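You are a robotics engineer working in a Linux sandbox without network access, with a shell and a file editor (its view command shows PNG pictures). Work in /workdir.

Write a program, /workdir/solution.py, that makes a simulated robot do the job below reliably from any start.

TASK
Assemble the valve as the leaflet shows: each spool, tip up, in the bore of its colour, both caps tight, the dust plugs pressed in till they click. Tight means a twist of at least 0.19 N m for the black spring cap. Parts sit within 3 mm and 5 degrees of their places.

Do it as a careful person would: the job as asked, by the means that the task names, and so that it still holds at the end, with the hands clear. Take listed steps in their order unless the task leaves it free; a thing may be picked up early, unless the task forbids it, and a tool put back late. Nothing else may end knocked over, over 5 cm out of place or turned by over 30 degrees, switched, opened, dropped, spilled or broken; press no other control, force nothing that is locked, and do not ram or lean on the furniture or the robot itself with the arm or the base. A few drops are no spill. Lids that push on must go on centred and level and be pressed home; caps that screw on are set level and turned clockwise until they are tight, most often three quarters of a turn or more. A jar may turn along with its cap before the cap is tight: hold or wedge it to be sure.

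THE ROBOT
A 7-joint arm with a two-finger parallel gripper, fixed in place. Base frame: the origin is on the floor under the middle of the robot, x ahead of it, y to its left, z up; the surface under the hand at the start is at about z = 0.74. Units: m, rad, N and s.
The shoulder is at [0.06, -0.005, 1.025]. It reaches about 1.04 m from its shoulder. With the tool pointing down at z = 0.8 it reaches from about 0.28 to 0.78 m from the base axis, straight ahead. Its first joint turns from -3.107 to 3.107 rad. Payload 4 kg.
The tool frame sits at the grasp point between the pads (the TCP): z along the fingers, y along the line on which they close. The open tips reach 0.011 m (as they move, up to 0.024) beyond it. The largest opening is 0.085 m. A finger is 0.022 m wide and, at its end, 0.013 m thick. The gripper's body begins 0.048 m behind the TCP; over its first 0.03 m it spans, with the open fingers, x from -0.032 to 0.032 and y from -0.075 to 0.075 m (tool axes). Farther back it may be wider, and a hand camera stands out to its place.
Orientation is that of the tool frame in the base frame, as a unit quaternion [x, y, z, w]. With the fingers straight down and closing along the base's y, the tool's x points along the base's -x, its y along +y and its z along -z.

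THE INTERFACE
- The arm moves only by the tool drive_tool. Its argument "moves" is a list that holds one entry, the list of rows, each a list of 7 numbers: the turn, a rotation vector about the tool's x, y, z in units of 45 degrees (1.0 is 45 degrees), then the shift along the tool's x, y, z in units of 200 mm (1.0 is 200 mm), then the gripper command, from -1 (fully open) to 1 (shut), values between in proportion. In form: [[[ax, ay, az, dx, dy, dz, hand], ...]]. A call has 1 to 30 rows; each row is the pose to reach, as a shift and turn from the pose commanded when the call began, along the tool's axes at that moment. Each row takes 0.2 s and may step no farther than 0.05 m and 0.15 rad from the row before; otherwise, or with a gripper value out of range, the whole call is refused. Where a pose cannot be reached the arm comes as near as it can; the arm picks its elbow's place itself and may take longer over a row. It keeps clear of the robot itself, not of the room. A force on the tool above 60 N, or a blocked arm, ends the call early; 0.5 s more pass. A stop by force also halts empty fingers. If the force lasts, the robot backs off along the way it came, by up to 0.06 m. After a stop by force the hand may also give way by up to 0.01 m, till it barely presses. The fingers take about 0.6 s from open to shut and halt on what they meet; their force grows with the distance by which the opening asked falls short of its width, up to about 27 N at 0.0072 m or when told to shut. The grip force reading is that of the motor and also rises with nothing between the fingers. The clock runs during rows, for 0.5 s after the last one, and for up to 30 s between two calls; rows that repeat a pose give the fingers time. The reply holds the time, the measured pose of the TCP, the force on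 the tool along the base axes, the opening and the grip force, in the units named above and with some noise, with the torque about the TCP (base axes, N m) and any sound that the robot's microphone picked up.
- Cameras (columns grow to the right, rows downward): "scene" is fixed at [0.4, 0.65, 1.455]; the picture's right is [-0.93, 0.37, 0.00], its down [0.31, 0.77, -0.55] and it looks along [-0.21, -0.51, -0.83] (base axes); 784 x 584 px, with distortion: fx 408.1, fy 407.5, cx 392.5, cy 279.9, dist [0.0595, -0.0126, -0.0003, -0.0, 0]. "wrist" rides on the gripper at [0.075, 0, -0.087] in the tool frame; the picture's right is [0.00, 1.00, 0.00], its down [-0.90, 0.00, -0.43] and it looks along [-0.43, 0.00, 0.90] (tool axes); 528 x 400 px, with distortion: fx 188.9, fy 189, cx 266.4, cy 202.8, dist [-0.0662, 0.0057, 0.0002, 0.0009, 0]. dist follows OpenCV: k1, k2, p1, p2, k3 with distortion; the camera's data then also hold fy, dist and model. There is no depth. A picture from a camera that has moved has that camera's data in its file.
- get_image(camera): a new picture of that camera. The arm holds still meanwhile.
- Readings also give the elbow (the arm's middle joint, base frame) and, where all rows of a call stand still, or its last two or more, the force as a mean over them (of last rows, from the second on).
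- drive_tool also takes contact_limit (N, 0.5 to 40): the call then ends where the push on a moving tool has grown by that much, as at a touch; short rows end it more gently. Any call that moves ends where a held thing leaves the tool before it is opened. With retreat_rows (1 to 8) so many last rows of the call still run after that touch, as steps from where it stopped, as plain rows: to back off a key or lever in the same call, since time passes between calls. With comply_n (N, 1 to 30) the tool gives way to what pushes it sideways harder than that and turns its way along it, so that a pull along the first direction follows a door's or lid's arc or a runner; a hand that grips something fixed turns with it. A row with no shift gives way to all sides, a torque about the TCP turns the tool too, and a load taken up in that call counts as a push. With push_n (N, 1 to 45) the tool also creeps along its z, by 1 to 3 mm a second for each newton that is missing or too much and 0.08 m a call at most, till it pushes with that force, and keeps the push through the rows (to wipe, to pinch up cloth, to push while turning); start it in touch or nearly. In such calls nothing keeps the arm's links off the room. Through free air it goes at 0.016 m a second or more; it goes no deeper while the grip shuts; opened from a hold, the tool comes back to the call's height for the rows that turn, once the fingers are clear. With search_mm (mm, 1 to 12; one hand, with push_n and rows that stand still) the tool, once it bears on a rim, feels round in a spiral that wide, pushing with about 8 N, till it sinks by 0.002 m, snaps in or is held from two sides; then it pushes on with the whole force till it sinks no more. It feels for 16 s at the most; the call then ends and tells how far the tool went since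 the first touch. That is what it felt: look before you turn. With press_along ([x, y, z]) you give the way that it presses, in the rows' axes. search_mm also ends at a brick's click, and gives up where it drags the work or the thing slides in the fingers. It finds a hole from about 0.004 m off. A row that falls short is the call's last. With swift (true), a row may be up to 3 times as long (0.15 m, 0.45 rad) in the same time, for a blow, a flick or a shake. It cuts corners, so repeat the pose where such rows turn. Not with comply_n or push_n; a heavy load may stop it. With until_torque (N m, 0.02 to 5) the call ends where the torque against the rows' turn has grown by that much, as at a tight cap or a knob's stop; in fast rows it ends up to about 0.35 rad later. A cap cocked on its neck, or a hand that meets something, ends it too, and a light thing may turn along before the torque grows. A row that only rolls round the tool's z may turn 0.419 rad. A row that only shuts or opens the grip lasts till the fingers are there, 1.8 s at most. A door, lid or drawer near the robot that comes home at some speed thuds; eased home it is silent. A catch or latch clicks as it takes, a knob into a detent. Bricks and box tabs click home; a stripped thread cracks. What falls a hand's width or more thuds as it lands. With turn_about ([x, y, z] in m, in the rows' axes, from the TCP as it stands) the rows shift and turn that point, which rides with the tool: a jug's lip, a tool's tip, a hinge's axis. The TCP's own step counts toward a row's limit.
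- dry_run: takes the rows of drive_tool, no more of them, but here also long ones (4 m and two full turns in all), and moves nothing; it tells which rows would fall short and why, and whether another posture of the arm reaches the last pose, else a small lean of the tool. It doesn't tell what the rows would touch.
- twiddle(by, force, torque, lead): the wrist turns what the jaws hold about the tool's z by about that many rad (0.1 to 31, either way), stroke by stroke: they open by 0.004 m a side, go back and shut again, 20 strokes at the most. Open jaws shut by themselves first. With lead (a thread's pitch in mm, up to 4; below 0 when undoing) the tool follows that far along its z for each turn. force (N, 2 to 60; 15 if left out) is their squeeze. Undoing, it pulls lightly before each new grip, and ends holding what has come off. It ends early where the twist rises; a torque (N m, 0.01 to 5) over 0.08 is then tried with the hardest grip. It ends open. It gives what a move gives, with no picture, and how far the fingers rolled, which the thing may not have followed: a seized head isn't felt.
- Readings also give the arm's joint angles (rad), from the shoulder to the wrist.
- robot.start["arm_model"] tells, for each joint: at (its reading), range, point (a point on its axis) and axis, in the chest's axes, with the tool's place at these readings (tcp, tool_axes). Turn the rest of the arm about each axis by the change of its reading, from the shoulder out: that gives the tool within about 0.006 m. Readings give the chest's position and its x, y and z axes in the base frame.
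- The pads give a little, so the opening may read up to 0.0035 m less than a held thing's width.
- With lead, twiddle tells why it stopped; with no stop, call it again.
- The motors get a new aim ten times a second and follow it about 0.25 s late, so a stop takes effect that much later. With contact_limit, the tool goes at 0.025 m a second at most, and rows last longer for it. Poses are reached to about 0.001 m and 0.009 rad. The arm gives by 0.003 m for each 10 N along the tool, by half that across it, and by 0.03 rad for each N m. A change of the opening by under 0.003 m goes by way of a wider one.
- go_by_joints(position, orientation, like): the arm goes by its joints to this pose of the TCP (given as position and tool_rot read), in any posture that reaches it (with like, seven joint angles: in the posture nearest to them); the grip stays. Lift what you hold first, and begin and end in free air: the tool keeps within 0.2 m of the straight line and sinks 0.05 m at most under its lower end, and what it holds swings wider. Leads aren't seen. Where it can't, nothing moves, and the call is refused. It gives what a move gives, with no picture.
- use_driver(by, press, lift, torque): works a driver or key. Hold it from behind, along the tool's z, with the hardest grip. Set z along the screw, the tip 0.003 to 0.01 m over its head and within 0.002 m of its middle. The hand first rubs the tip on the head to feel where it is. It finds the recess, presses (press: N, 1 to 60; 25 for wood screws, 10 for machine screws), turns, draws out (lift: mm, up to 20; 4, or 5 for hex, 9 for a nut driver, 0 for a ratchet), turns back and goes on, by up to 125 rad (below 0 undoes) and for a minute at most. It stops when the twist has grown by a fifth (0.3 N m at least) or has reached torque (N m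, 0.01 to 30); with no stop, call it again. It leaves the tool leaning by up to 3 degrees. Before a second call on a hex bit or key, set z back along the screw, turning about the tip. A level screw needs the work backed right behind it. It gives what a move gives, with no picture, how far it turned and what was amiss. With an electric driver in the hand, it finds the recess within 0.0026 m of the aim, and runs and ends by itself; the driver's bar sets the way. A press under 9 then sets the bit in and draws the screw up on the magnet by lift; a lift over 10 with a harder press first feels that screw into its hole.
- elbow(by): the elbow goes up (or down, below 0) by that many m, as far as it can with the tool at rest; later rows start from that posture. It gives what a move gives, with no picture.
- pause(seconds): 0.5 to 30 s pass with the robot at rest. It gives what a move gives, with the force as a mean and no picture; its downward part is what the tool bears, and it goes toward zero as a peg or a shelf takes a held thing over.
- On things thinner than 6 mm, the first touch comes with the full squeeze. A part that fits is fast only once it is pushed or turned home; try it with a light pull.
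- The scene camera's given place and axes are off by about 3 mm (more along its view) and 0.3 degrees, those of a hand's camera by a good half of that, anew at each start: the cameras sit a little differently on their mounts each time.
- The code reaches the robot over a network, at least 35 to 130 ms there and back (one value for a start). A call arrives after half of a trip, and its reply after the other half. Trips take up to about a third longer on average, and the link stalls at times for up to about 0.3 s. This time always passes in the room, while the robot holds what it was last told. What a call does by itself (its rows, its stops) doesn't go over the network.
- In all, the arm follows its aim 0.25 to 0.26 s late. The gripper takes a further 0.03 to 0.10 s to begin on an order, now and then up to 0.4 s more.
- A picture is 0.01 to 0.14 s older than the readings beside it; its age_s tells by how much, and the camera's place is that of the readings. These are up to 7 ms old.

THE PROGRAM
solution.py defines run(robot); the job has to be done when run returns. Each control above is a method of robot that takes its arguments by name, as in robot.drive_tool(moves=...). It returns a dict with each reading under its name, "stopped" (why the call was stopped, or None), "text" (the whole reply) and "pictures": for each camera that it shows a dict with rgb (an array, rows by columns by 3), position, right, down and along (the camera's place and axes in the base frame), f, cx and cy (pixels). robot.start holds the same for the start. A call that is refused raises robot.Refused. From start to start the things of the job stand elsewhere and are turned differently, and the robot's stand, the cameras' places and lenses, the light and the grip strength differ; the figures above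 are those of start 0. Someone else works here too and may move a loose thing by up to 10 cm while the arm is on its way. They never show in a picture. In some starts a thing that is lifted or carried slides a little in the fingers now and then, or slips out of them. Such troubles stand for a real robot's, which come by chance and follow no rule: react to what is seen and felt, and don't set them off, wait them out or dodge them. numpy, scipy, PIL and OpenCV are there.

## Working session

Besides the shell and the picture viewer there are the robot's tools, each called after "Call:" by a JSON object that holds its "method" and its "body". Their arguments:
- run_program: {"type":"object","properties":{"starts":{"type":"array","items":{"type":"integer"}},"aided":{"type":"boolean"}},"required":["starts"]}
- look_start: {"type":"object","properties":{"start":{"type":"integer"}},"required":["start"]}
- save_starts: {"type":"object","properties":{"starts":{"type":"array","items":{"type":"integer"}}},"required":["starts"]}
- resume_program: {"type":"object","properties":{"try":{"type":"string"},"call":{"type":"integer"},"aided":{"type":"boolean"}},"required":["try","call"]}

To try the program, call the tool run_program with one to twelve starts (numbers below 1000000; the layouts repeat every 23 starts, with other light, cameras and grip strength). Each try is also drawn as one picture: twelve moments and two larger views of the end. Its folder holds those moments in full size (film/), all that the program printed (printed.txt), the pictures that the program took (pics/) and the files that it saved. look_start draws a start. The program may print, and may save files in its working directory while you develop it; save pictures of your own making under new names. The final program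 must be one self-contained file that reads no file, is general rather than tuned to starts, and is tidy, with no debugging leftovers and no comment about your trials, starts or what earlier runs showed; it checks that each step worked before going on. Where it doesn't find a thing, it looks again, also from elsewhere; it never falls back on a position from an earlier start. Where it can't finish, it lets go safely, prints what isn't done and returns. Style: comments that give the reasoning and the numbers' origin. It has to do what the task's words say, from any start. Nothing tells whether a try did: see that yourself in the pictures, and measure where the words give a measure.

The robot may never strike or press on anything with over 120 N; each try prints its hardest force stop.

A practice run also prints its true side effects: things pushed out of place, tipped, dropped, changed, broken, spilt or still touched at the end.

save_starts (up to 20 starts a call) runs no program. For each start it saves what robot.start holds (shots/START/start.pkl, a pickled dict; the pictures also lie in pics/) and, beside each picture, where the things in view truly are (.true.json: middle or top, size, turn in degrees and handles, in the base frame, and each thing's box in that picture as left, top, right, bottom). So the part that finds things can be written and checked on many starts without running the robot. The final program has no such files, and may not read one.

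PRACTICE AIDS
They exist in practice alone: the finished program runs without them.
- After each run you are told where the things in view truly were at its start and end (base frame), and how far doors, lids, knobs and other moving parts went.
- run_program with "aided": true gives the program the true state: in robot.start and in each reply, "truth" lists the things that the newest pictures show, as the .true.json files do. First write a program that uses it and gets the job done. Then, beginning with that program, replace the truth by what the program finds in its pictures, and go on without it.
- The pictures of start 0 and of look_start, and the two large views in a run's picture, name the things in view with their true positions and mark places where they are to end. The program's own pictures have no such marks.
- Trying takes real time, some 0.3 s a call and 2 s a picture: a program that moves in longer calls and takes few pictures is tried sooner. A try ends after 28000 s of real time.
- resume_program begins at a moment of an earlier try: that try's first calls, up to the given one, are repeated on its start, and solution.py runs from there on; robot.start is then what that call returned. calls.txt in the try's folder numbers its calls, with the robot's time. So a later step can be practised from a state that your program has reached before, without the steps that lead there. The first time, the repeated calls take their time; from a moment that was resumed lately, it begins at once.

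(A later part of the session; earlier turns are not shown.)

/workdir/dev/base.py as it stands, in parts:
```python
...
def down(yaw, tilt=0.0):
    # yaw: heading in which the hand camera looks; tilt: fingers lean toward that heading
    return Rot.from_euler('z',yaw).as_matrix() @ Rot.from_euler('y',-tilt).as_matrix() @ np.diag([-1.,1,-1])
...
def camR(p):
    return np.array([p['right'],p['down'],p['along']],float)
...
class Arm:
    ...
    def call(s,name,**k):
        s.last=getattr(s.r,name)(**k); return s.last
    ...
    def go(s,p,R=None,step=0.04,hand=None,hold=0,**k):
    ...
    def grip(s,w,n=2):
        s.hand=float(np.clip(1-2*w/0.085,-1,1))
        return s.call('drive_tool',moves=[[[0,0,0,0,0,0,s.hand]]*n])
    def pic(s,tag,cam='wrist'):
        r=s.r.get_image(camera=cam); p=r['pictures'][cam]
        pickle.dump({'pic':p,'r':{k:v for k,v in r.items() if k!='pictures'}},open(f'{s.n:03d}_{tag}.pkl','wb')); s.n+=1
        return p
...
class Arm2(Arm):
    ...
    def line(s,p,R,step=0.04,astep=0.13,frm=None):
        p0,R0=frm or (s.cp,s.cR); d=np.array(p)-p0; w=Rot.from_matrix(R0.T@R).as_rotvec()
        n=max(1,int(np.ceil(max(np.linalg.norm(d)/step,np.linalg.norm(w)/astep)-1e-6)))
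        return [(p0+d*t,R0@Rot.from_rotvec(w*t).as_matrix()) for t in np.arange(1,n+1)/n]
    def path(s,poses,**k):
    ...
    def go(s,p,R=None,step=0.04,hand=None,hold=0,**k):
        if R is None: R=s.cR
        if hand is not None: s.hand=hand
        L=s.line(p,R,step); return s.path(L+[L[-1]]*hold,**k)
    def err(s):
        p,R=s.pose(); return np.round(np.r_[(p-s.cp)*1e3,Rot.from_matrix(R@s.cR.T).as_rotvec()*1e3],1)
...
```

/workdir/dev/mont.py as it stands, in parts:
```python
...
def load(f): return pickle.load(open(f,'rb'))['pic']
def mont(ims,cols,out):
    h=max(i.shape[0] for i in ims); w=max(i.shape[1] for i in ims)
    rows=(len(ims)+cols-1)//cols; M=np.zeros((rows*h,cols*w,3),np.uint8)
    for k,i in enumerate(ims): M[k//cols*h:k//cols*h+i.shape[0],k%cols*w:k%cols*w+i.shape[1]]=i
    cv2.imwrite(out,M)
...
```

```bash
cd /workdir; mkdir -p src; cat > dev/v1.py <<'E'
import sys,json; sys.path.insert(0,'dev')
from base import *
from mont import mont
np.set_printoptions(suppress=True,precision=3,linewidth=200)
def proj(p,X):
    Y=(X-p['position'])@camR(p).T; z=np.maximum(Y[...,2],1e-3); x=Y[...,0]/z; y=Y[...,1]/z; r2=x*x+y*y; k1,k2,p1,p2,k3=p['dist']
    s=1+r2*(k1+r2*(k2+r2*k3)); u=p['f']*(x*s+2*p1*x*y+p2*(r2+2*x*x))+p['cx']; v=p['fy']*(y*s+p1*(r2+2*y*y)+2*p2*x*y)+p['cy']
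    bad=r2>4.5; return np.where(bad,-1e4,u),np.where(bad,-1e4,v)
def findvalve(p):
    im=p['rgb'].astype(np.float32); g=im.sum(2); w=np.median(im[g>np.percentile(g,55)],0); n=im/w
    st=0.002; xs=np.arange(-0.2,0.95,st); ys=np.arange(-0.9,0.9,st); X=np.stack([*np.meshgrid(xs,ys,indexing='ij'),np.full((len(xs),len(ys)),0.825)],-1)
    u,v=proj(p,X); r=cv2.remap(n,u.astype(np.float32),v.astype(np.float32),cv2.INTER_LINEAR,borderValue=(1,1,1))
    yb=((r[...,0]+r[...,1])/2-r[...,2])/(r.sum(2)/3+0.15)
    d=np.hypot(*np.mgrid[-18:19,-18:19])*st
    ann=np.abs(d-0.025)<0.0022; sur=(np.abs(d-0.019)<0.002)|(np.abs(d-0.032)<0.002)
    K=(ann/ann.sum()-sur/sur.sum()).astype(np.float32); c=cv2.filter2D(yb,-1,K)
    best=(0,)
    def peaks(c):
        m=(c==cv2.dilate(c,np.ones((9,9))))&(c>0.03); I=np.argwhere(m); I=I[np.argsort(-c[m])[:15]]; return [(c[i,j],X[i,j,:2]) for i,j in I]
    al=[]
    for sb,b in peaks(-c):
        for sy,y in peaks(c):
            if abs(np.linalg.norm(b-y)-0.08)<0.006: al.append((float(min(sb,sy)),sb,sy,b,y))
    al.sort(key=lambda t:-t[0]); return al
if __name__=='__main__':
  V={}
  for s in range(40):
    d=pickle.load(open(f'shots/{s}/start.pkl','rb')); o=[]
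    for c in ('scene','wrist'):
        al=findvalve(d['pictures'][c])
        if al:
            sc,sb,sy,b,y=al[0]; m=(b+y)/2; o.append(f"{c} {sb:.2f} {sy:.2f} 2nd {al[1][0] if len(al)>1 else 0:.2f} {m} {np.degrees(np.arctan2(*(y-b)[::-1])):.0f}")
            if sc>V.get(s%23,(0,))[0]: V[s%23]=(sc,b,y)
        else: o.append(c+' none')
    print(s,' | '.join(o))
  pickle.dump(V,open('dev/valves.pkl','wb'))
E
python3 dev/v1.py
```

```text
0 scene 0.42 0.49 2nd 0.06 [0.443 0.401] -45 | wrist 0.39 0.40 2nd 0.05 [0.445 0.4  ] -44
1 scene 0.29 0.33 2nd 0.05 [0.338 0.578] -45 | wrist 0.16 0.13 2nd 0.07 [0.339 0.578] -44
2 scene 0.43 0.53 2nd 0.06 [0.443 0.469] -45 | wrist 0.39 0.34 2nd 0.08 [0.44  0.473] -46
3 scene 0.17 0.18 2nd 0.04 [0.644 0.018] -90 | wrist 0.05 0.04 2nd 0.04 [0.801 0.24 ] 100
4 scene 0.30 0.23 2nd 0.06 [0.514 0.33 ] -45 | wrist 0.19 0.14 2nd 0.04 [0.517 0.33 ] -46
5 scene 0.37 0.31 2nd 0.00 [0.604 0.166] -90 | wrist 0.22 0.19 2nd 0.05 [0.598 0.17 ] -90
6 scene 0.17 0.17 2nd 0.05 [0.502 0.174] -90 | wrist 0.32 0.36 2nd 0.08 [0.5   0.166] -90
7 scene 0.25 0.36 2nd 0.00 [0.304 0.544] -45 | wrist 0.35 0.36 2nd 0.06 [0.304 0.542] -45
8 scene 0.18 0.16 2nd 0.05 [0.408 0.435] -46 | wrist 0.35 0.32 2nd 0.06 [0.41  0.437] -46
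9 scene 0.14 0.12 2nd 0.05 [0.595 0.121] -89 | wrist 0.29 0.36 2nd 0.08 [0.6   0.118] -90
10 scene 0.12 0.11 2nd 0.05 [0.509 0.249] -49 | wrist 0.29 0.31 2nd 0.06 [0.518 0.26 ] -45
11 scene 0.27 0.34 2nd 0.06 [ 0.652 -0.179] -90 | wrist 0.11 0.25 2nd 0.06 [ 0.648 -0.178] -90
12 scene 0.38 0.41 2nd 0.00 [0.304 0.472] -45 | wrist 0.32 0.29 2nd 0.04 [0.302 0.472] -45
13 scene 0.36 0.41 2nd 0.00 [0.448 0.4  ] -45 | wrist 0.27 0.23 2nd 0.06 [0.447 0.403] -45
14 scene 0.13 0.12 2nd 0.05 [0.399 0.445] -45 | wrist 0.38 0.34 2nd 0.05 [0.41  0.435] -46
15 scene 0.11 0.10 2nd 0.05 [0.334 0.495] -46 | wrist 0.26 0.32 2nd 0.08 [0.338 0.508] -45
16 scene 0.40 0.39 2nd 0.06 [0.407 0.579] -45 | wrist 0.04 0.05 2nd 0.04 [0.459 0.524] 50
17 scene 0.12 0.09 2nd 0.05 [0.45  0.491] -48 | wrist 0.32 0.34 2nd 0.05 [0.444 0.473] -46
18 scene 0.27 0.24 2nd 0.07 [0.65  0.116] -90 | wrist 0.21 0.15 2nd 0.06 [0.646 0.114] -90
19 scene 0.35 0.38 2nd 0.06 [ 0.507 -0.342] -136 | wrist 0.29 0.33 2nd 0.06 [ 0.507 -0.341] -137
20 scene 0.37 0.37 2nd 0.05 [0.372 0.545] -46 | wrist 0.07 0.05 2nd 0.05 [0.408 0.51 ] -27
21 scene 0.32 0.34 2nd 0.06 [ 0.509 -0.411] -135 | wrist 0.22 0.25 2nd 0.04 [ 0.508 -0.414] -135
22 scene 0.31 0.26 2nd 0.05 [0.649 0.223] -91 | wrist 0.26 0.29 2nd 0.06 [0.652 0.221] -90
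23 scene 0.29 0.30 2nd 0.05 [0.45  0.404] -45 | wrist 0.32 0.37 2nd 0.06 [0.446 0.401] -46
24 scene 0.35 0.40 2nd 0.06 [0.338 0.574] -45 | wrist 0.27 0.30 2nd 0.06 [0.336 0.579] -46
25 scene 0.36 0.42 2nd 0.06 [0.444 0.469] -46 | wrist 0.17 0.14 2nd 0.06 [0.442 0.472] -45
26 scene 0.12 0.11 2nd 0.03 [0.649 0.024] -91 | wrist 0.07 0.06 2nd 0.05 [0.793 0.203] 92
27 scene 0.33 0.32 2nd 0.06 [0.521 0.333] -45 | wrist 0.32 0.31 2nd 0.07 [0.515 0.33 ] -44
28 scene 0.29 0.21 2nd 0.07 [0.598 0.166] -90 | wrist 0.06 0.05 2nd 0.05 [0.713 0.435] 56
29 scene 0.10 0.09 2nd 0.05 [0.501 0.174] -91 | wrist 0.36 0.42 2nd 0.08 [0.5   0.172] -90
30 scene 0.25 0.29 2nd 0.04 [0.308 0.542] -45 | wrist 0.35 0.32 2nd 0.06 [0.302 0.543] -46
31 scene 0.12 0.10 2nd 0.04 [0.406 0.434] -47 | wrist 0.40 0.40 2nd 0.06 [0.408 0.438] -45
32 scene 0.23 0.17 2nd 0.07 [0.609 0.113] -89 | wrist 0.25 0.21 2nd 0.06 [0.6   0.121] -90
33 scene 0.42 0.37 2nd 0.07 [0.514 0.263] -46 | wrist 0.31 0.34 2nd 0.07 [0.516 0.258] -45
34 scene 0.20 0.25 2nd 0.06 [ 0.653 -0.176] -91 | wrist 0.20 0.15 2nd 0.05 [ 0.645 -0.179] -91
35 scene 0.31 0.30 2nd 0.05 [0.306 0.474] -45 | wrist 0.37 0.44 2nd 0.07 [0.304 0.473] -46
36 scene 0.10 0.11 2nd 0.04 [0.446 0.391] -48 | wrist 0.25 0.23 2nd 0.06 [0.444 0.403] -46
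37 scene 0.11 0.09 2nd 0.04 [0.407 0.431] -45 | wrist 0.30 0.25 2nd 0.06 [0.411 0.436] -44
38 scene 0.11 0.10 2nd 0.04 [0.34  0.504] -47 | wrist 0.39 0.37 2nd 0.07 [0.339 0.508] -44
39 scene 0.35 0.45 2nd 0.05 [0.412 0.578] -45 | wrist 0.05 0.07 2nd 0.05 [0.408 0.577] -46
```

```bash
cd /workdir; cat > dev/lay.py <<'E'
import sys,json,pickle,glob; sys.path.insert(0,'dev')
import numpy as np,cv2
V=pickle.load(open('dev/valves.pkl','rb'))
def things(L):
    T={}
    for s in (L,L+23):
        for f in glob.glob(f'shots/{s}/pics/*.true.json'):
            for t in json.load(open(f))['things']: T[(t['name'],tuple(t['centre']))]=t
    return list(T.values())
if __name__=='__main__':
  im=np.full((750,1600,3),255,np.uint8); P=lambda u,v:(int(800+u*1500),int(400-v*1500))
  cv2.rectangle(im,P(-.075,.031),P(.075,-.079),(0,0,0)); cv2.rectangle(im,P(-.099,.015),P(.099,-.062),(0,0,0))
  col={'red':(0,0,220),'ora':(0,140,255),'gre':(0,150,0),'bla':(0,0,0),'blu':(255,0,0),'yel':(0,200,200)}
  for L in range(23):
    _,b,y=V[L]; m=(b+y)/2; a=np.round(np.arctan2(*(y-b)[::-1])/(np.pi/4))*np.pi/4; u=np.array([np.cos(a),np.sin(a)]); v=np.array([-u[1],u[0]]); T=things(L); o=[]
    for t in T:
        c=np.array(t['centre'][:2])-m; c=(c@u,c@v)
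        if t['name'][:3] in col: cv2.circle(im,P(*c),int(t['size'][0]*750),col[t['name'][:3]],1,cv2.LINE_AA); cv2.putText(im,str(L),(P(*c)[0]-8,P(*c)[1]+4),0,.4,col[t['name'][:3]])
        r=np.hypot(t['centre'][0]-.06,t['centre'][1])
        if r>0.70: o.append(f"{t['name'].split()[0]}:{r:.3f}")
    sh=np.array([.06,0])-m; cv2.drawMarker(im,P(sh@u,max(sh@v,-.22)),(128,128,128))
    print(L,len(T),'bore r %.3f'%max(np.hypot(*(b-[.06,0])),np.hypot(*(y-[.06,0]))),' '.join(o))
  cv2.imwrite('view/a.png',im)
E
python3 dev/lay.py
```

```text
0 12 bore r 0.557 
1 12 bore r 0.652 blue-tipped:0.775 yellow-tipped:0.812 green:0.780
2 13 bore r 0.611 blue-tipped:0.726 yellow-tipped:0.735 black:0.726
3 12 bore r 0.587 blue-tipped:0.735 yellow-tipped:0.753 black:0.790 graded:0.743
4 13 bore r 0.577 
5 14 bore r 0.582 blue-tipped:0.714 yellow-tipped:0.778 blue-tipped:0.714 yellow-tipped:0.779
6 16 bore r 0.488 
7 16 bore r 0.610 orange:0.847 orange:0.847
8 13 bore r 0.565 blue-tipped:0.707 yellow-tipped:0.755 red:0.724
9 12 bore r 0.563 orange:0.839 yellow-tipped:0.708
10 12 bore r 0.536 
11 14 bore r 0.632 black:0.711 black:0.771 red:0.810
12 12 bore r 0.545 yellow-tipped:0.737
13 12 bore r 0.559 orange:0.783
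14 14 bore r 0.565 orange:0.808
15 14 bore r 0.591 blue-tipped:0.752 yellow-tipped:0.755 graded:0.753
16 16 bore r 0.686 orange:0.753 orange:0.752
17 12 bore r 0.615 blue-tipped:0.719 green:0.743 yellow-tipped:0.772
18 12 bore r 0.610 orange:0.777
19 11 bore r 0.570 yellow-tipped:0.737
20 12 bore r 0.640 blue-tipped:0.736 orange:0.784 yellow-tipped:0.737
21 12 bore r 0.612 green:0.732 black:0.723
22 11 bore r 0.646 blue-tipped:0.734 orange:0.714 yellow-tipped:0.746
```

View /workdir/view/a.png

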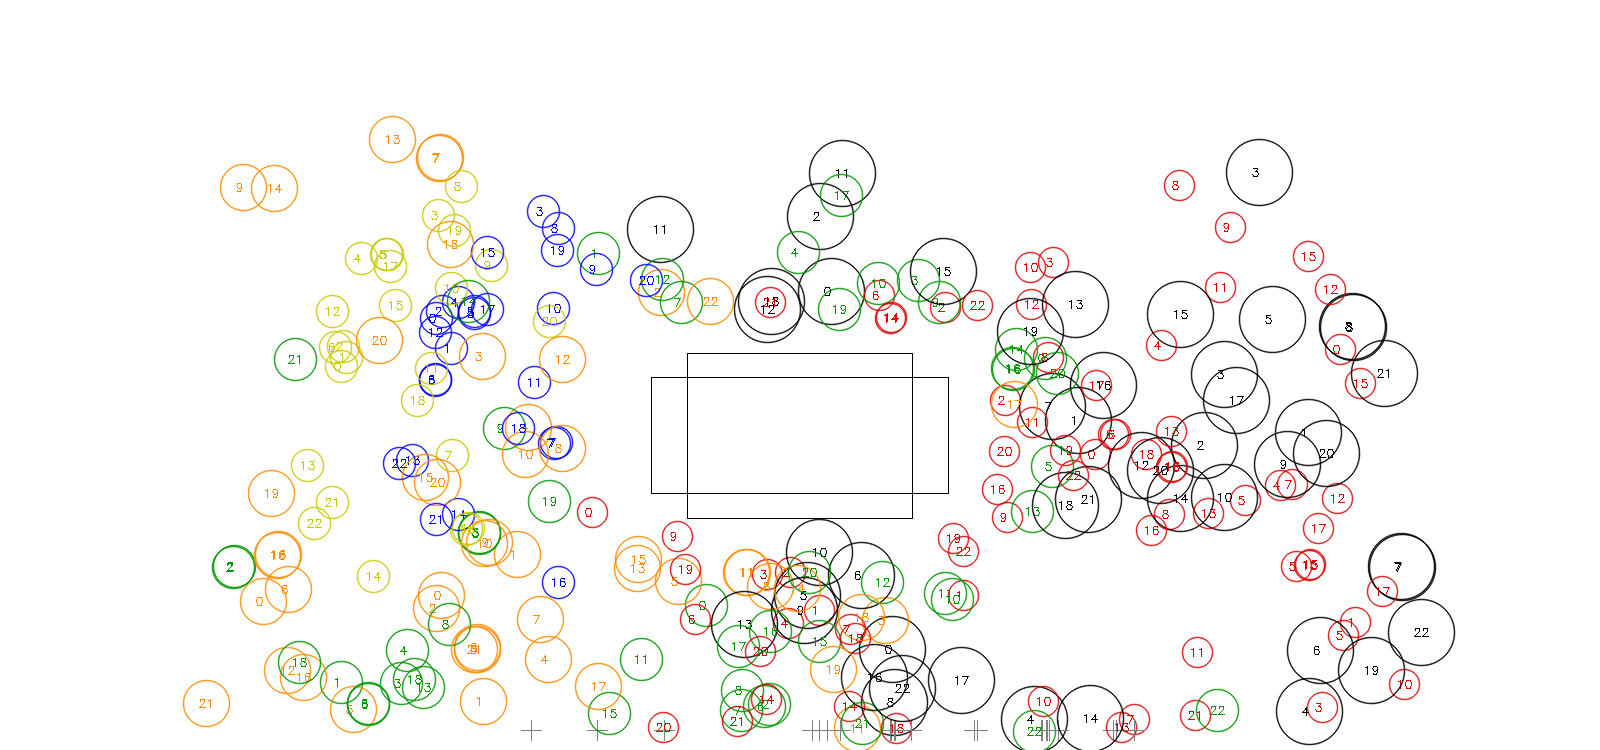

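```bash
cd /workdir; cat > dev/e7.py <<'E'
def run(robot):
    np.set_printoptions(suppress=True)
    a=Arm2(robot); a.cR=down(0); S=robot.start['pictures']['scene']
    z=S['down']/np.linalg.norm(S['down']); x=S['right']-z*(S['right']@z); x/=np.linalg.norm(x); R0=np.c_[x,np.cross(z,x),z]
    t=S['position']+0.36*S['along']+0.09*z
    a.go([0.45,-0.1,1.03],down(-1.5))
    for k in (-1,0,1,2):
        R=R0@Rot.from_euler('z',k*np.pi/2).as_matrix()
        try:
            a.call('go_by_joints',position=[float(v) for v in t],orientation=[float(v) for v in Rot.from_matrix(R).as_quat()]); a.cp,a.cR=t,R
        except robot.Refused as e: print(e); continue
        for w in ((0.085,0.045,0.0) if k%2 else (0.045,)):
            a.grip(w,3); a.pic(f'k{k}_{int(w*1000)}','scene'); print(k,w,a.err(),a.last['grip_width'])
E
cat dev/base.py dev/e7.py > solution.py
```

```text
(no output)
```

Call:
{"method": "run_program", "body": {"starts": [11], "aided": true}}

```text
start 11: the program ran to its end; ended at 30 s after 21 calls; force stops 0; side effects: none; picture: runs/010_start11/film.png
truly, at the start (base frame, m): blue-tipped spool middle [0.664, -0.002, 0.803], turned -98.0 degrees; orange wiper ring middle [0.537, -0.144, 0.744], turned 153.0 degrees; green spring middle [0.479, -0.073, 0.755], turned -48.0 degrees; yellow-tipped spool middle [0.673, 0.067, 0.803], turned -98.0 degrees; orange wiper ring middle [0.433, -0.217, 0.744], turned 50.0 degrees; green spring middle [0.523, -0.276, 0.755], turned -167.0 degrees; black spring cap middle [0.766, -0.086, 0.767], turned 53.0 degrees; black spring cap middle [0.803, -0.207, 0.767], turned 78.0 degrees; red dust plug middle [0.727, -0.459, 0.752], turned -172.0 degrees; red dust plug middle [0.637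, -0.334, 0.752], turned -167.0 degrees; red dust plug middle [0.484, -0.444, 0.75], turned -26.0 degrees; graded spool pallet middle [0.669, 0.032, 0.757], turned -98.0 degrees
truly, at the end (base frame, m): orange wiper ring middle [0.537, -0.144, 0.744], turned 153.0 degrees; green spring middle [0.479, -0.073, 0.755], turned -48.0 degrees; orange wiper ring middle [0.433, -0.217, 0.744], turned 50.0 degrees; green spring middle [0.523, -0.276, 0.755], turned -167.0 degrees; black spring cap middle [0.803, -0.207, 0.767], turned 78.0 degrees; red dust plug middle [0.727, -0.459, 0.752], turned -172.0 degrees; red dust plug middle [0.637, -0.334, 0.752], turned -167.0 degrees; red dust plug middle [0.484, -0.444, 0.75], turned -26.0 degrees; dust plug rack middle [0.534, -0.397, 0.749], turned -76.0 degrees
-1 0.085 [ 0.1  0.   0.6  5.6  1.2 -1.1] 0.0851
-1 0.045 [ 0.1  0.   0.6  5.6  1.2 -1.1] 0.0452
-1 0.0 [ 0.2  0.   0.6  5.6  1.2 -1.1] 0.0
0 0.045 [ 0.2  0.3 -0.2  2.7  0.1  4.1] 0.0446
1 0.085 [-0.3  0.   0.1 -4.6 -0.3  0.8] 0.0849
1 0.045 [-0.3  0.   0.1 -4.6 -0.3  0.8] 0.0445
1 0.0 [-0.3  0.   0.1 -4.6 -0.3  0.8] 0.0
2 0.045 [-0.6  0.2 -0.3 -3.4  1.8  2.4] 0.0446
```

```bash
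cd /workdir; cat > dev/handview.py <<'E'
import sys,glob; sys.path.insert(0,'dev')
from base import *
from mont import mont
from v1 import proj
ims=[]
for f in sorted(glob.glob(sys.argv[1]+'/*.pkl')):
    p=pickle.load(open(f,'rb'))['pic']; k=int(f.split('_k')[1].split('_')[0])
    S=p; z=S['down']/np.linalg.norm(S['down']); x=S['right']-z*(S['right']@z); x/=np.linalg.norm(x); R=np.c_[x,np.cross(z,x),z]@Rot.from_euler('z',k*np.pi/2).as_matrix(); t=S['position']+0.36*S['along']+0.09*z
    if k==2 or (k==-1 and '_45' not in f): continue
    ax=R[:,1] if k%2 else R[:,0]; sc=2
    A,Zz=np.meshgrid(np.arange(-130,130,1/sc),np.arange(-240,40,1/sc)); X=t+(A[...,None]*ax+Zz[...,None]*R[:,2])/1e3
    u,v=proj(p,X); im=cv2.remap(np.ascontiguousarray(p['rgb'][:,:,::-1]),u.astype(np.float32),v.astype(np.float32),cv2.INTER_CUBIC); im=(255*(im/255.)**0.55).astype(np.uint8)
    for g in range(-120,130,20): cv2.line(im,((g+130)*sc,0),((g+130)*sc,600),(255,120,0) if g else (0,0,255),1); cv2.putText(im,str(g),((g+130)*sc-10,555),0,.35,(0,0,200))
    for g in range(-220,40,20): cv2.line(im,(0,(g+240)*sc),(600,(g+240)*sc),(255,120,0) if g else (0,0,255),1); cv2.putText(im,str(g),(0,(g+240)*sc),0,.35,(0,0,200))
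    cv2.putText(im,f.split('/')[-1],(40,20),0,.5,(0,0,0)); ims.append(im)
mont(ims,3,'view/a.png')
E
python3 dev/handview.py runs/010_start11
```

```text
(no output)
```

View /workdir/view/a.png

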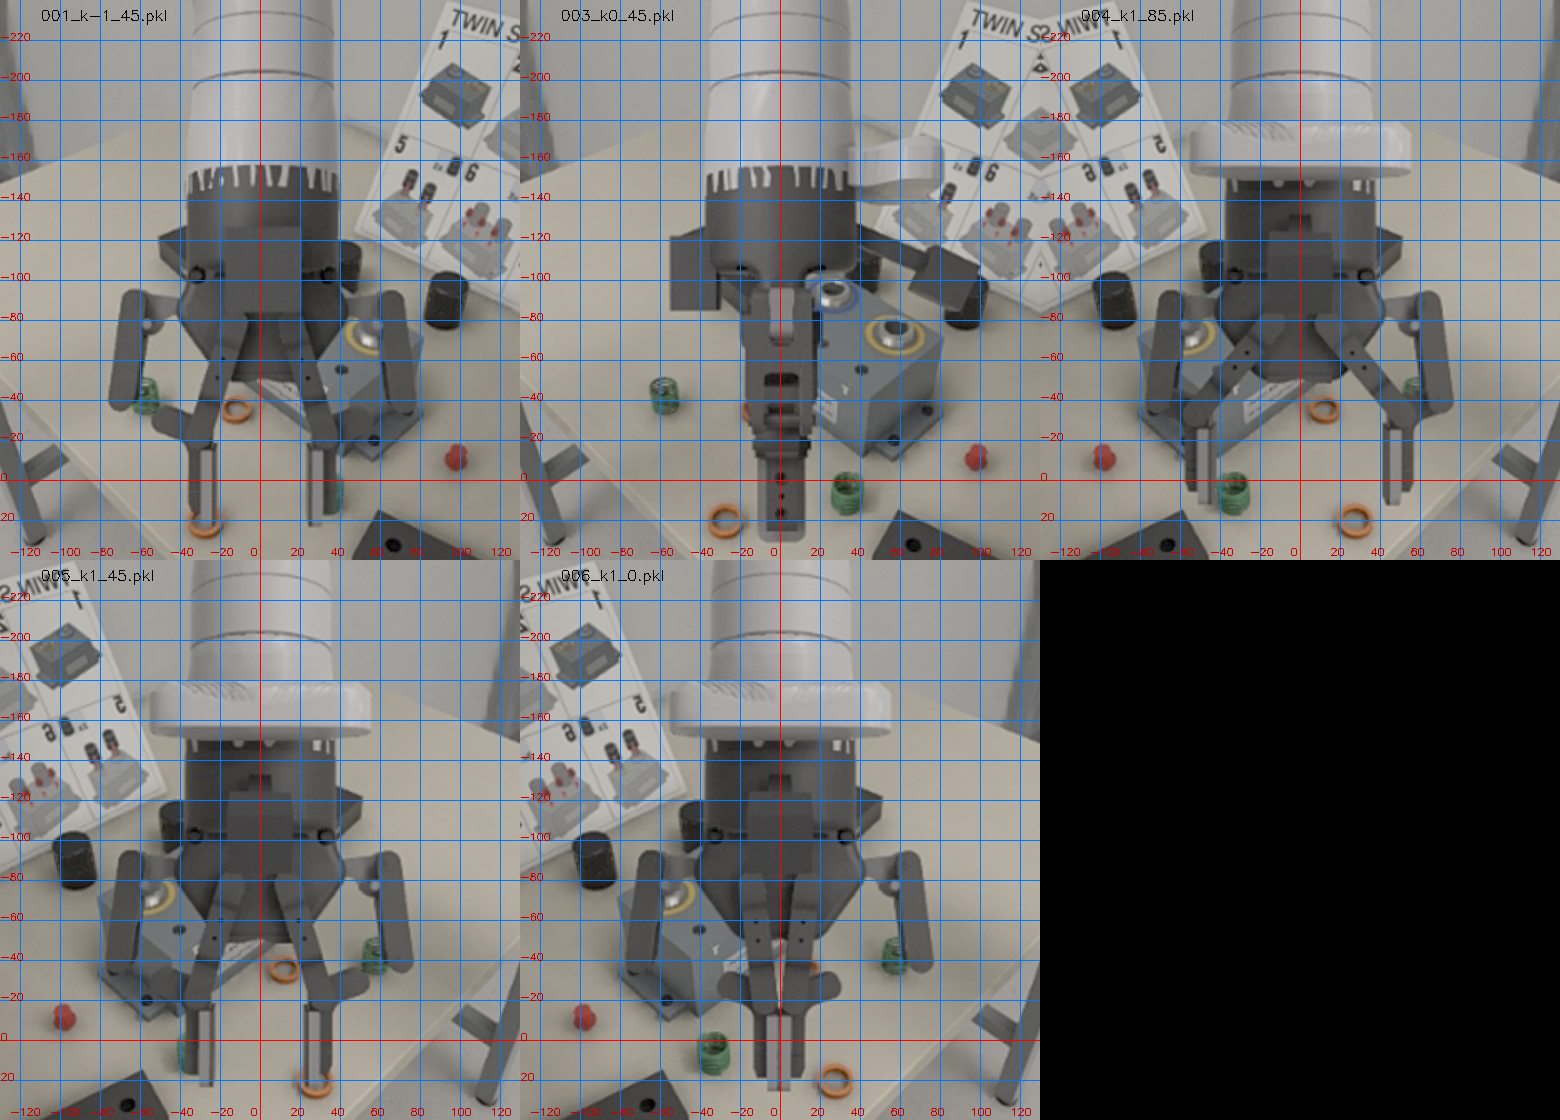

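```bash
cd /workdir
cat > src/10_head.py <<'E'
"""Assemble the twin spool valve: spools, wiper rings, springs, spring caps, dust plugs.

The hand camera does nearly all the measuring.  It is first calibrated on the valve's painted
rings; every part is then found by fitting its outline, gripped, measured again in the fingers,
fed into its place by feel, and looked at once more before the next step begins.
Units are m, rad, N and s; places are in the base frame unless a name says otherwise.
"""
from collections import namedtuple

import cv2
import numpy as np
from scipy.ndimage import map_coordinates
from scipy.optimize import least_squares
from scipy.spatial.transform import Rotation

UP = np.array([0.0, 0.0, 1.0])
TABLE_Z = 0.74                      # from the robot's description

# The valve, measured with the hand camera and by touch.  Its frame has the origin on the table
# midway between the bores, u from the blue bore to the yellow one, and v away from the ports.
VALVE_TOP = TABLE_Z + 0.085
BOSS_TOP = TABLE_Z + 0.095          # the threaded necks round the bores
BORES = {"blue": (-0.040, 0.0), "yellow": (0.040, 0.0)}
PORTS = [(-0.048, -0.0583), (0.0, -0.0583), (0.048, -0.0583)]
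PORT_RADIUS = 0.0067
PAINT_RADII = (0.0225, 0.0275)      # the coloured ring painted round each bore

# The arm, from its description and its arm_model.
SHOULDER = np.array([0.06, -0.005, 1.025])
WRIST_BEHIND_TCP = 0.3095
WRIST_REACH = 0.722                 # upper arm and forearm give 0.735; the elbow stays a little bent
# With the elbow up, the last joint is in the middle of its +-175 degrees when the hand camera
# looks back at the robot.  Headings keep 40 degrees away from either end.
SWING_MIDDLE, SWING_LIMIT = -np.pi, np.radians(135)
FULL_OPENING = 0.085

Box = namedtuple("Box", "centre axes half")


def unit(vector):
    return vector / np.linalg.norm(vector, axis=-1, keepdims=True)


def turn(rotation_vector):
    return Rotation.from_rotvec(rotation_vector).as_matrix()


def turn_between(axes_from, axes_to):
    """The rotation vector, in the first axes, that leads to the second."""
    return Rotation.from_matrix(axes_from.T @ axes_to).as_rotvec()


def wrap(angle):
    return (angle + np.pi) % (2 * np.pi) - np.pi


def at_height(point, z):
    return np.array([point[0], point[1], z])


def apart(a, b):
    """Distance between two places as seen from above."""
    return float(np.hypot(a[0] - b[0], a[1] - b[1]))


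def tool_axes(heading, lean=0.0):
    """Fingers down, the camera looking toward `heading`, the tips leaning that way by `lean`.

    The line on which the fingers close stays level, so the pads lie flat on an upright part.
    """
    return turn(heading * UP) @ turn([0, -lean, 0]) @ np.diag([-1.0, 1.0, -1.0])


def heading_and_lean(axes):
    heading = np.arctan2(-axes[0, 1], axes[1, 1])
    return heading, np.arctan2(axes[:2, 2] @ [np.cos(heading), np.sin(heading)], -axes[2, 2])


def bearing(point):
    """Direction of a place as seen from the shoulder."""
    return np.arctan2(point[1] - SHOULDER[1], point[0] - SHOULDER[0])


def swing(point, heading):
    """How far a heading turns the last joint from its middle when the tool is at `point`."""
    return wrap(heading - bearing(point) - SWING_MIDDLE)


def within_reach(point, axes):
    """`point`, drawn level toward the shoulder as far as the arm's length demands."""
    wrist = point - WRIST_BEHIND_TCP * axes[:, 2] - SHOULDER
    excess = np.hypot(*wrist[:2]) - np.sqrt(WRIST_REACH ** 2 - wrist[2] ** 2)
    return point - max(excess, 0.0) * unit(at_height(wrist, 0.0))


def tip_reach(opening):
    """How far the tips reach beyond the TCP: they swing on 57 mm links, from 11 to 24 mm."""
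    return np.sqrt(0.0568 ** 2 - (opening / 2 - 0.0054) ** 2) - 0.0326


def span_box(low, high, origin=np.zeros(3), axes=np.eye(3)):
    """The box between two corners that are given in the frame (origin, axes)."""
    low, high = np.array(low, float), np.array(high, float)
    return Box(origin + axes @ (low + high) / 2, axes, np.abs(high - low) / 2)


def hand_boxes(opening, origin=np.zeros(3), axes=np.eye(3)):
    """The hand's bulk, pads first: from its description and from scene pictures of the hand."""
    gap, tip = opening / 2, tip_reach(opening)
    spans = []
    for (x, inner, outer, back, front) in (
            (0.011, gap, gap + 0.013, tip - 0.040, tip),                 # pads
            (0.014, gap, gap + 0.031, tip - 0.060, tip - 0.040),         # knuckles
            (0.020, gap, gap + 0.012, -0.060, tip - 0.042),              # inner links
            (0.016, 0.030, 0.077, -0.096, -0.033)):                      # outer links
        spans += [((-x, side * inner, back), (x, side * outer, front)) for side in (1, -1)]
    spans += [((-0.032, -0.042, -0.100), (0.032, 0.042, -0.048)),        # body
              ((-0.038, -0.038, -0.260), (0.038, 0.038, -0.100)),        # wrist
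              ((-0.056, -0.018, -0.123), (-0.030, 0.018, -0.085)),       # cable box
              ((0.036, -0.015, -0.128), (0.101, 0.015, -0.084)),         # hand camera
              ((0.030, -0.046, -0.170), (0.082, 0.046, -0.137))]         # sensor head
    return [span_box(low, high, origin, axes) for low, high in spans]


def box_distance(box, points):
    """Signed distance of points from a box."""
    excess = np.abs((points - box.centre) @ box.axes) - box.half
    return np.linalg.norm(np.maximum(excess, 0), axis=-1) + np.minimum(excess.max(axis=-1), 0)


def crosses(boxes, origin, rays, length=np.inf, margin=0.0):
    """Which rays meet any of the boxes within `length` times their own extent."""
    hit = np.zeros(rays.shape[:-1], bool)
    for box in boxes:
        start, way = (origin - box.centre) @ box.axes, rays @ box.axes + 1e-12
        one, other = (-box.half - margin - start) / way, (box.half + margin - start) / way
        enter, leave = np.minimum(one, other).max(axis=-1), np.maximum(one, other).min(axis=-1)
        hit |= (enter < leave) & (leave > 0) & (enter < length)
    return hit


E
cat > src/50_arm.py <<'E'
# ---------------------------------------------------------------------------- the arm

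class Arm:
    """Turns goals in the base frame into rows, and keeps track of the commanded pose."""

    def __init__(self, robot):
        self.robot = robot
        self.reply = robot.start
        self.aim, self.aim_axes = self.pose()
        self.opening = FULL_OPENING

    def pose(self):
        return (np.array(self.reply["position"], float),
                Rotation.from_quat(self.reply["tool_rot"]).as_matrix())

    def force(self):
        return np.array(self.reply.get("mean force", self.reply["wrist_force"]), float)

    def drive(self, poses, **options):
        """Run through poses (point, axes), one row each.  True if nothing stopped the arm."""
        command = float(np.clip(1 - 2 * self.opening / FULL_OPENING, -1, 1))
        for first in range(0, len(poses), 30):
            part = poses[first:first + 30]
            rows = [[*(turn_between(self.aim_axes, axes) / (np.pi / 4)).tolist(),
                     *(self.aim_axes.T @ (point - self.aim) / 0.2).tolist(), command]
                    for point, axes in part]
            self.reply = self.robot.drive_tool(moves=[rows], **options)
            point, axes = self.pose()
            goal, goal_axes = part[-1]
            stop = self.reply["stopped"]
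            if stop and "row's line" in stop:
                # After a touch the aim lies on the line of travel, level with the tool.
                way = unit(goal - self.aim + 1e-9)
                self.aim = self.aim + way * ((point - self.aim) @ way)
                self.aim_axes = axes if np.linalg.norm(turn_between(axes, self.aim_axes)) > 0.02 \
                    else self.aim_axes
                return False
            if stop or np.linalg.norm(point - goal) > 0.015:
                self.aim, self.aim_axes = point, axes
                return False
            self.aim, self.aim_axes = goal, goal_axes
        return True

    def line(self, point, axes=None, step=0.03, rest=0, **options):
        """Go straight to a pose in rows of `step`, then stand still for `rest` rows."""
        axes = self.aim_axes if axes is None else axes
        shift, spin = point - self.aim, turn_between(self.aim_axes, axes)
        count = int(np.ceil(max(np.linalg.norm(shift) / step, np.linalg.norm(spin) / 0.12, 0.5)))
        poses = [(self.aim + shift * t, self.aim_axes @ turn(spin * t))
                 for t in np.arange(1, count + 1) / count]
        return self.drive(poses + poses[-1:] * rest, **options)

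    def travel(self, point, heading, lean=0.0, height=0.0, rest=0):
        """Rise to `height`, cross over to the pose and come down on it.

        The heading is blended as the last joint's angle, so that joint never meets its end.
        Start and end are eased, which spares a held part and lets the arm settle sooner.
        """
        start = self.aim
        start_heading, start_lean = heading_and_lean(self.aim_axes)
        joint = self.reply["joint angles"][6]
        start_swing = joint + wrap(swing(start, start_heading) - joint)
        corners = np.array([
            [*start, start_swing, start_lean],
            [*start[:2], max(start[2], height), start_swing, start_lean],
            [*point[:2], max(point[2], height), swing(point, heading), lean],
            [*point, swing(point, heading), lean]])
        # Rows may be 0.05 m and 0.15 rad long; the bearing's own change takes up the rest.
        rows = np.max(np.abs(np.diff(corners, axis=0)) / [0.026, 0.026, 0.026, 0.11, 0.07], axis=1)
        marks = np.concatenate([[0], np.cumsum(np.ceil(rows - 0.05).clip(1e-6))])
        times = np.unique(np.concatenate([np.arange(1, marks[-1]), [0.3, marks[-1] - 0.3]]).clip(0))
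        poses, last = [], (self.aim, self.aim_axes)
        for t in [*times, marks[-1]]:
            *place, spin, tilt = [np.interp(t, marks, column) for column in corners.T]
            axes = tool_axes(bearing(place) + SWING_MIDDLE + spin, tilt)
            place = within_reach(np.array(place), axes)
            shift, twist = place - last[0], turn_between(last[1], axes)
            count = int(max(np.linalg.norm(shift) / 0.048, np.linalg.norm(twist) / 0.145)) + 1
            poses += [(last[0] + shift * k / count, last[1] @ turn(twist * k / count))
                      for k in range(1, count + 1)]
            last = (place, axes)
        return self.drive(poses + poses[-1:] * rest)

    def set_opening(self, opening):
        """Open or shut the fingers on the spot; the call lasts till they are there."""
        self.opening = opening
        self.drive([(self.aim, self.aim_axes)])
        return self.reply["grip_width"]


E
cat > dev/e8.py <<'E'
import pickle
def run(robot):
    np.set_printoptions(suppress=True,precision=3)
    VALVES=@@
    a=Arm(robot); n=[0]
    T=[t for t in robot.start['truth'] if 'spool' in t['name'] and 'pallet' not in t['name']][0]
    _,m,ang=min(VALVES,key=lambda v:apart(v[0][T['name'][0]=='y'],T['centre']))
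    U=np.array([np.cos(ang),np.sin(ang),0]); V=np.cross(UP,U); M=np.array([*m,0])
    def pic(tag):
        r=robot.get_image(camera='wrist'); pickle.dump({'pic':r['pictures']['wrist'],'r':a.reply,'truth':r['truth']},open(f'{n[0]:03d}_{tag}.pkl','wb')); n[0]+=1
    def cam(u,v,z,h,lean=0):
        R=tool_axes(ang+np.radians(h),lean); p=M+u*U+v*V+z*UP-R@[0.075,0,-0.087]; ok=a.travel(p,ang+np.radians(h),lean,rest=3)
        if not ok or np.linalg.norm(a.pose()[0]-a.aim)>0.003: print('ERR',ok,a.pose()[0]-a.aim,a.reply['stopped'])
    pickle.dump(robot.start,open('start.pkl','wb'))
    cam(0.27,0.03,1.08,-90); print(a.reply['joint angles'])
    a.reply=robot.elbow(by=0.2); print(a.reply['joint angles'])
    pic('survey')
    cam(0,-0.10,1.08,-90,-0.2); pic('survey')
    cam(-0.27,0.03,1.08,-90); pic('survey')
    for u,v,z,h in ((-0.07,-0.06,0.99,20),(-0.02,0.0,0.965,-55),(0.02,0.04,0.99,-125),(0.06,-0.06,0.975,-200)):
        cam(u,v,z,h); pic('cal')
    print(a.reply['joint angles'])
E
python3 - <<'E'
import sys; sys.path.insert(0,'dev')
from lay import *
o=[]
for L in range(23):
    _,b,y=V[L]; T=things(L); sp=[[t['centre'][:2] for t in T if t['name'].startswith(c)][0] for c in ('blue','yellow')]
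    o.append((sp,((b+y)/2).round(3).tolist(),round(float(np.arctan2(*(y-b)[::-1])),3)))
s=open('dev/e8.py').read().replace('@@',repr(o))
open('solution.py','w').write(open('src/10_head.py').read()+open('src/50_arm.py').read()+s)
E
```

```text
(no output)
```

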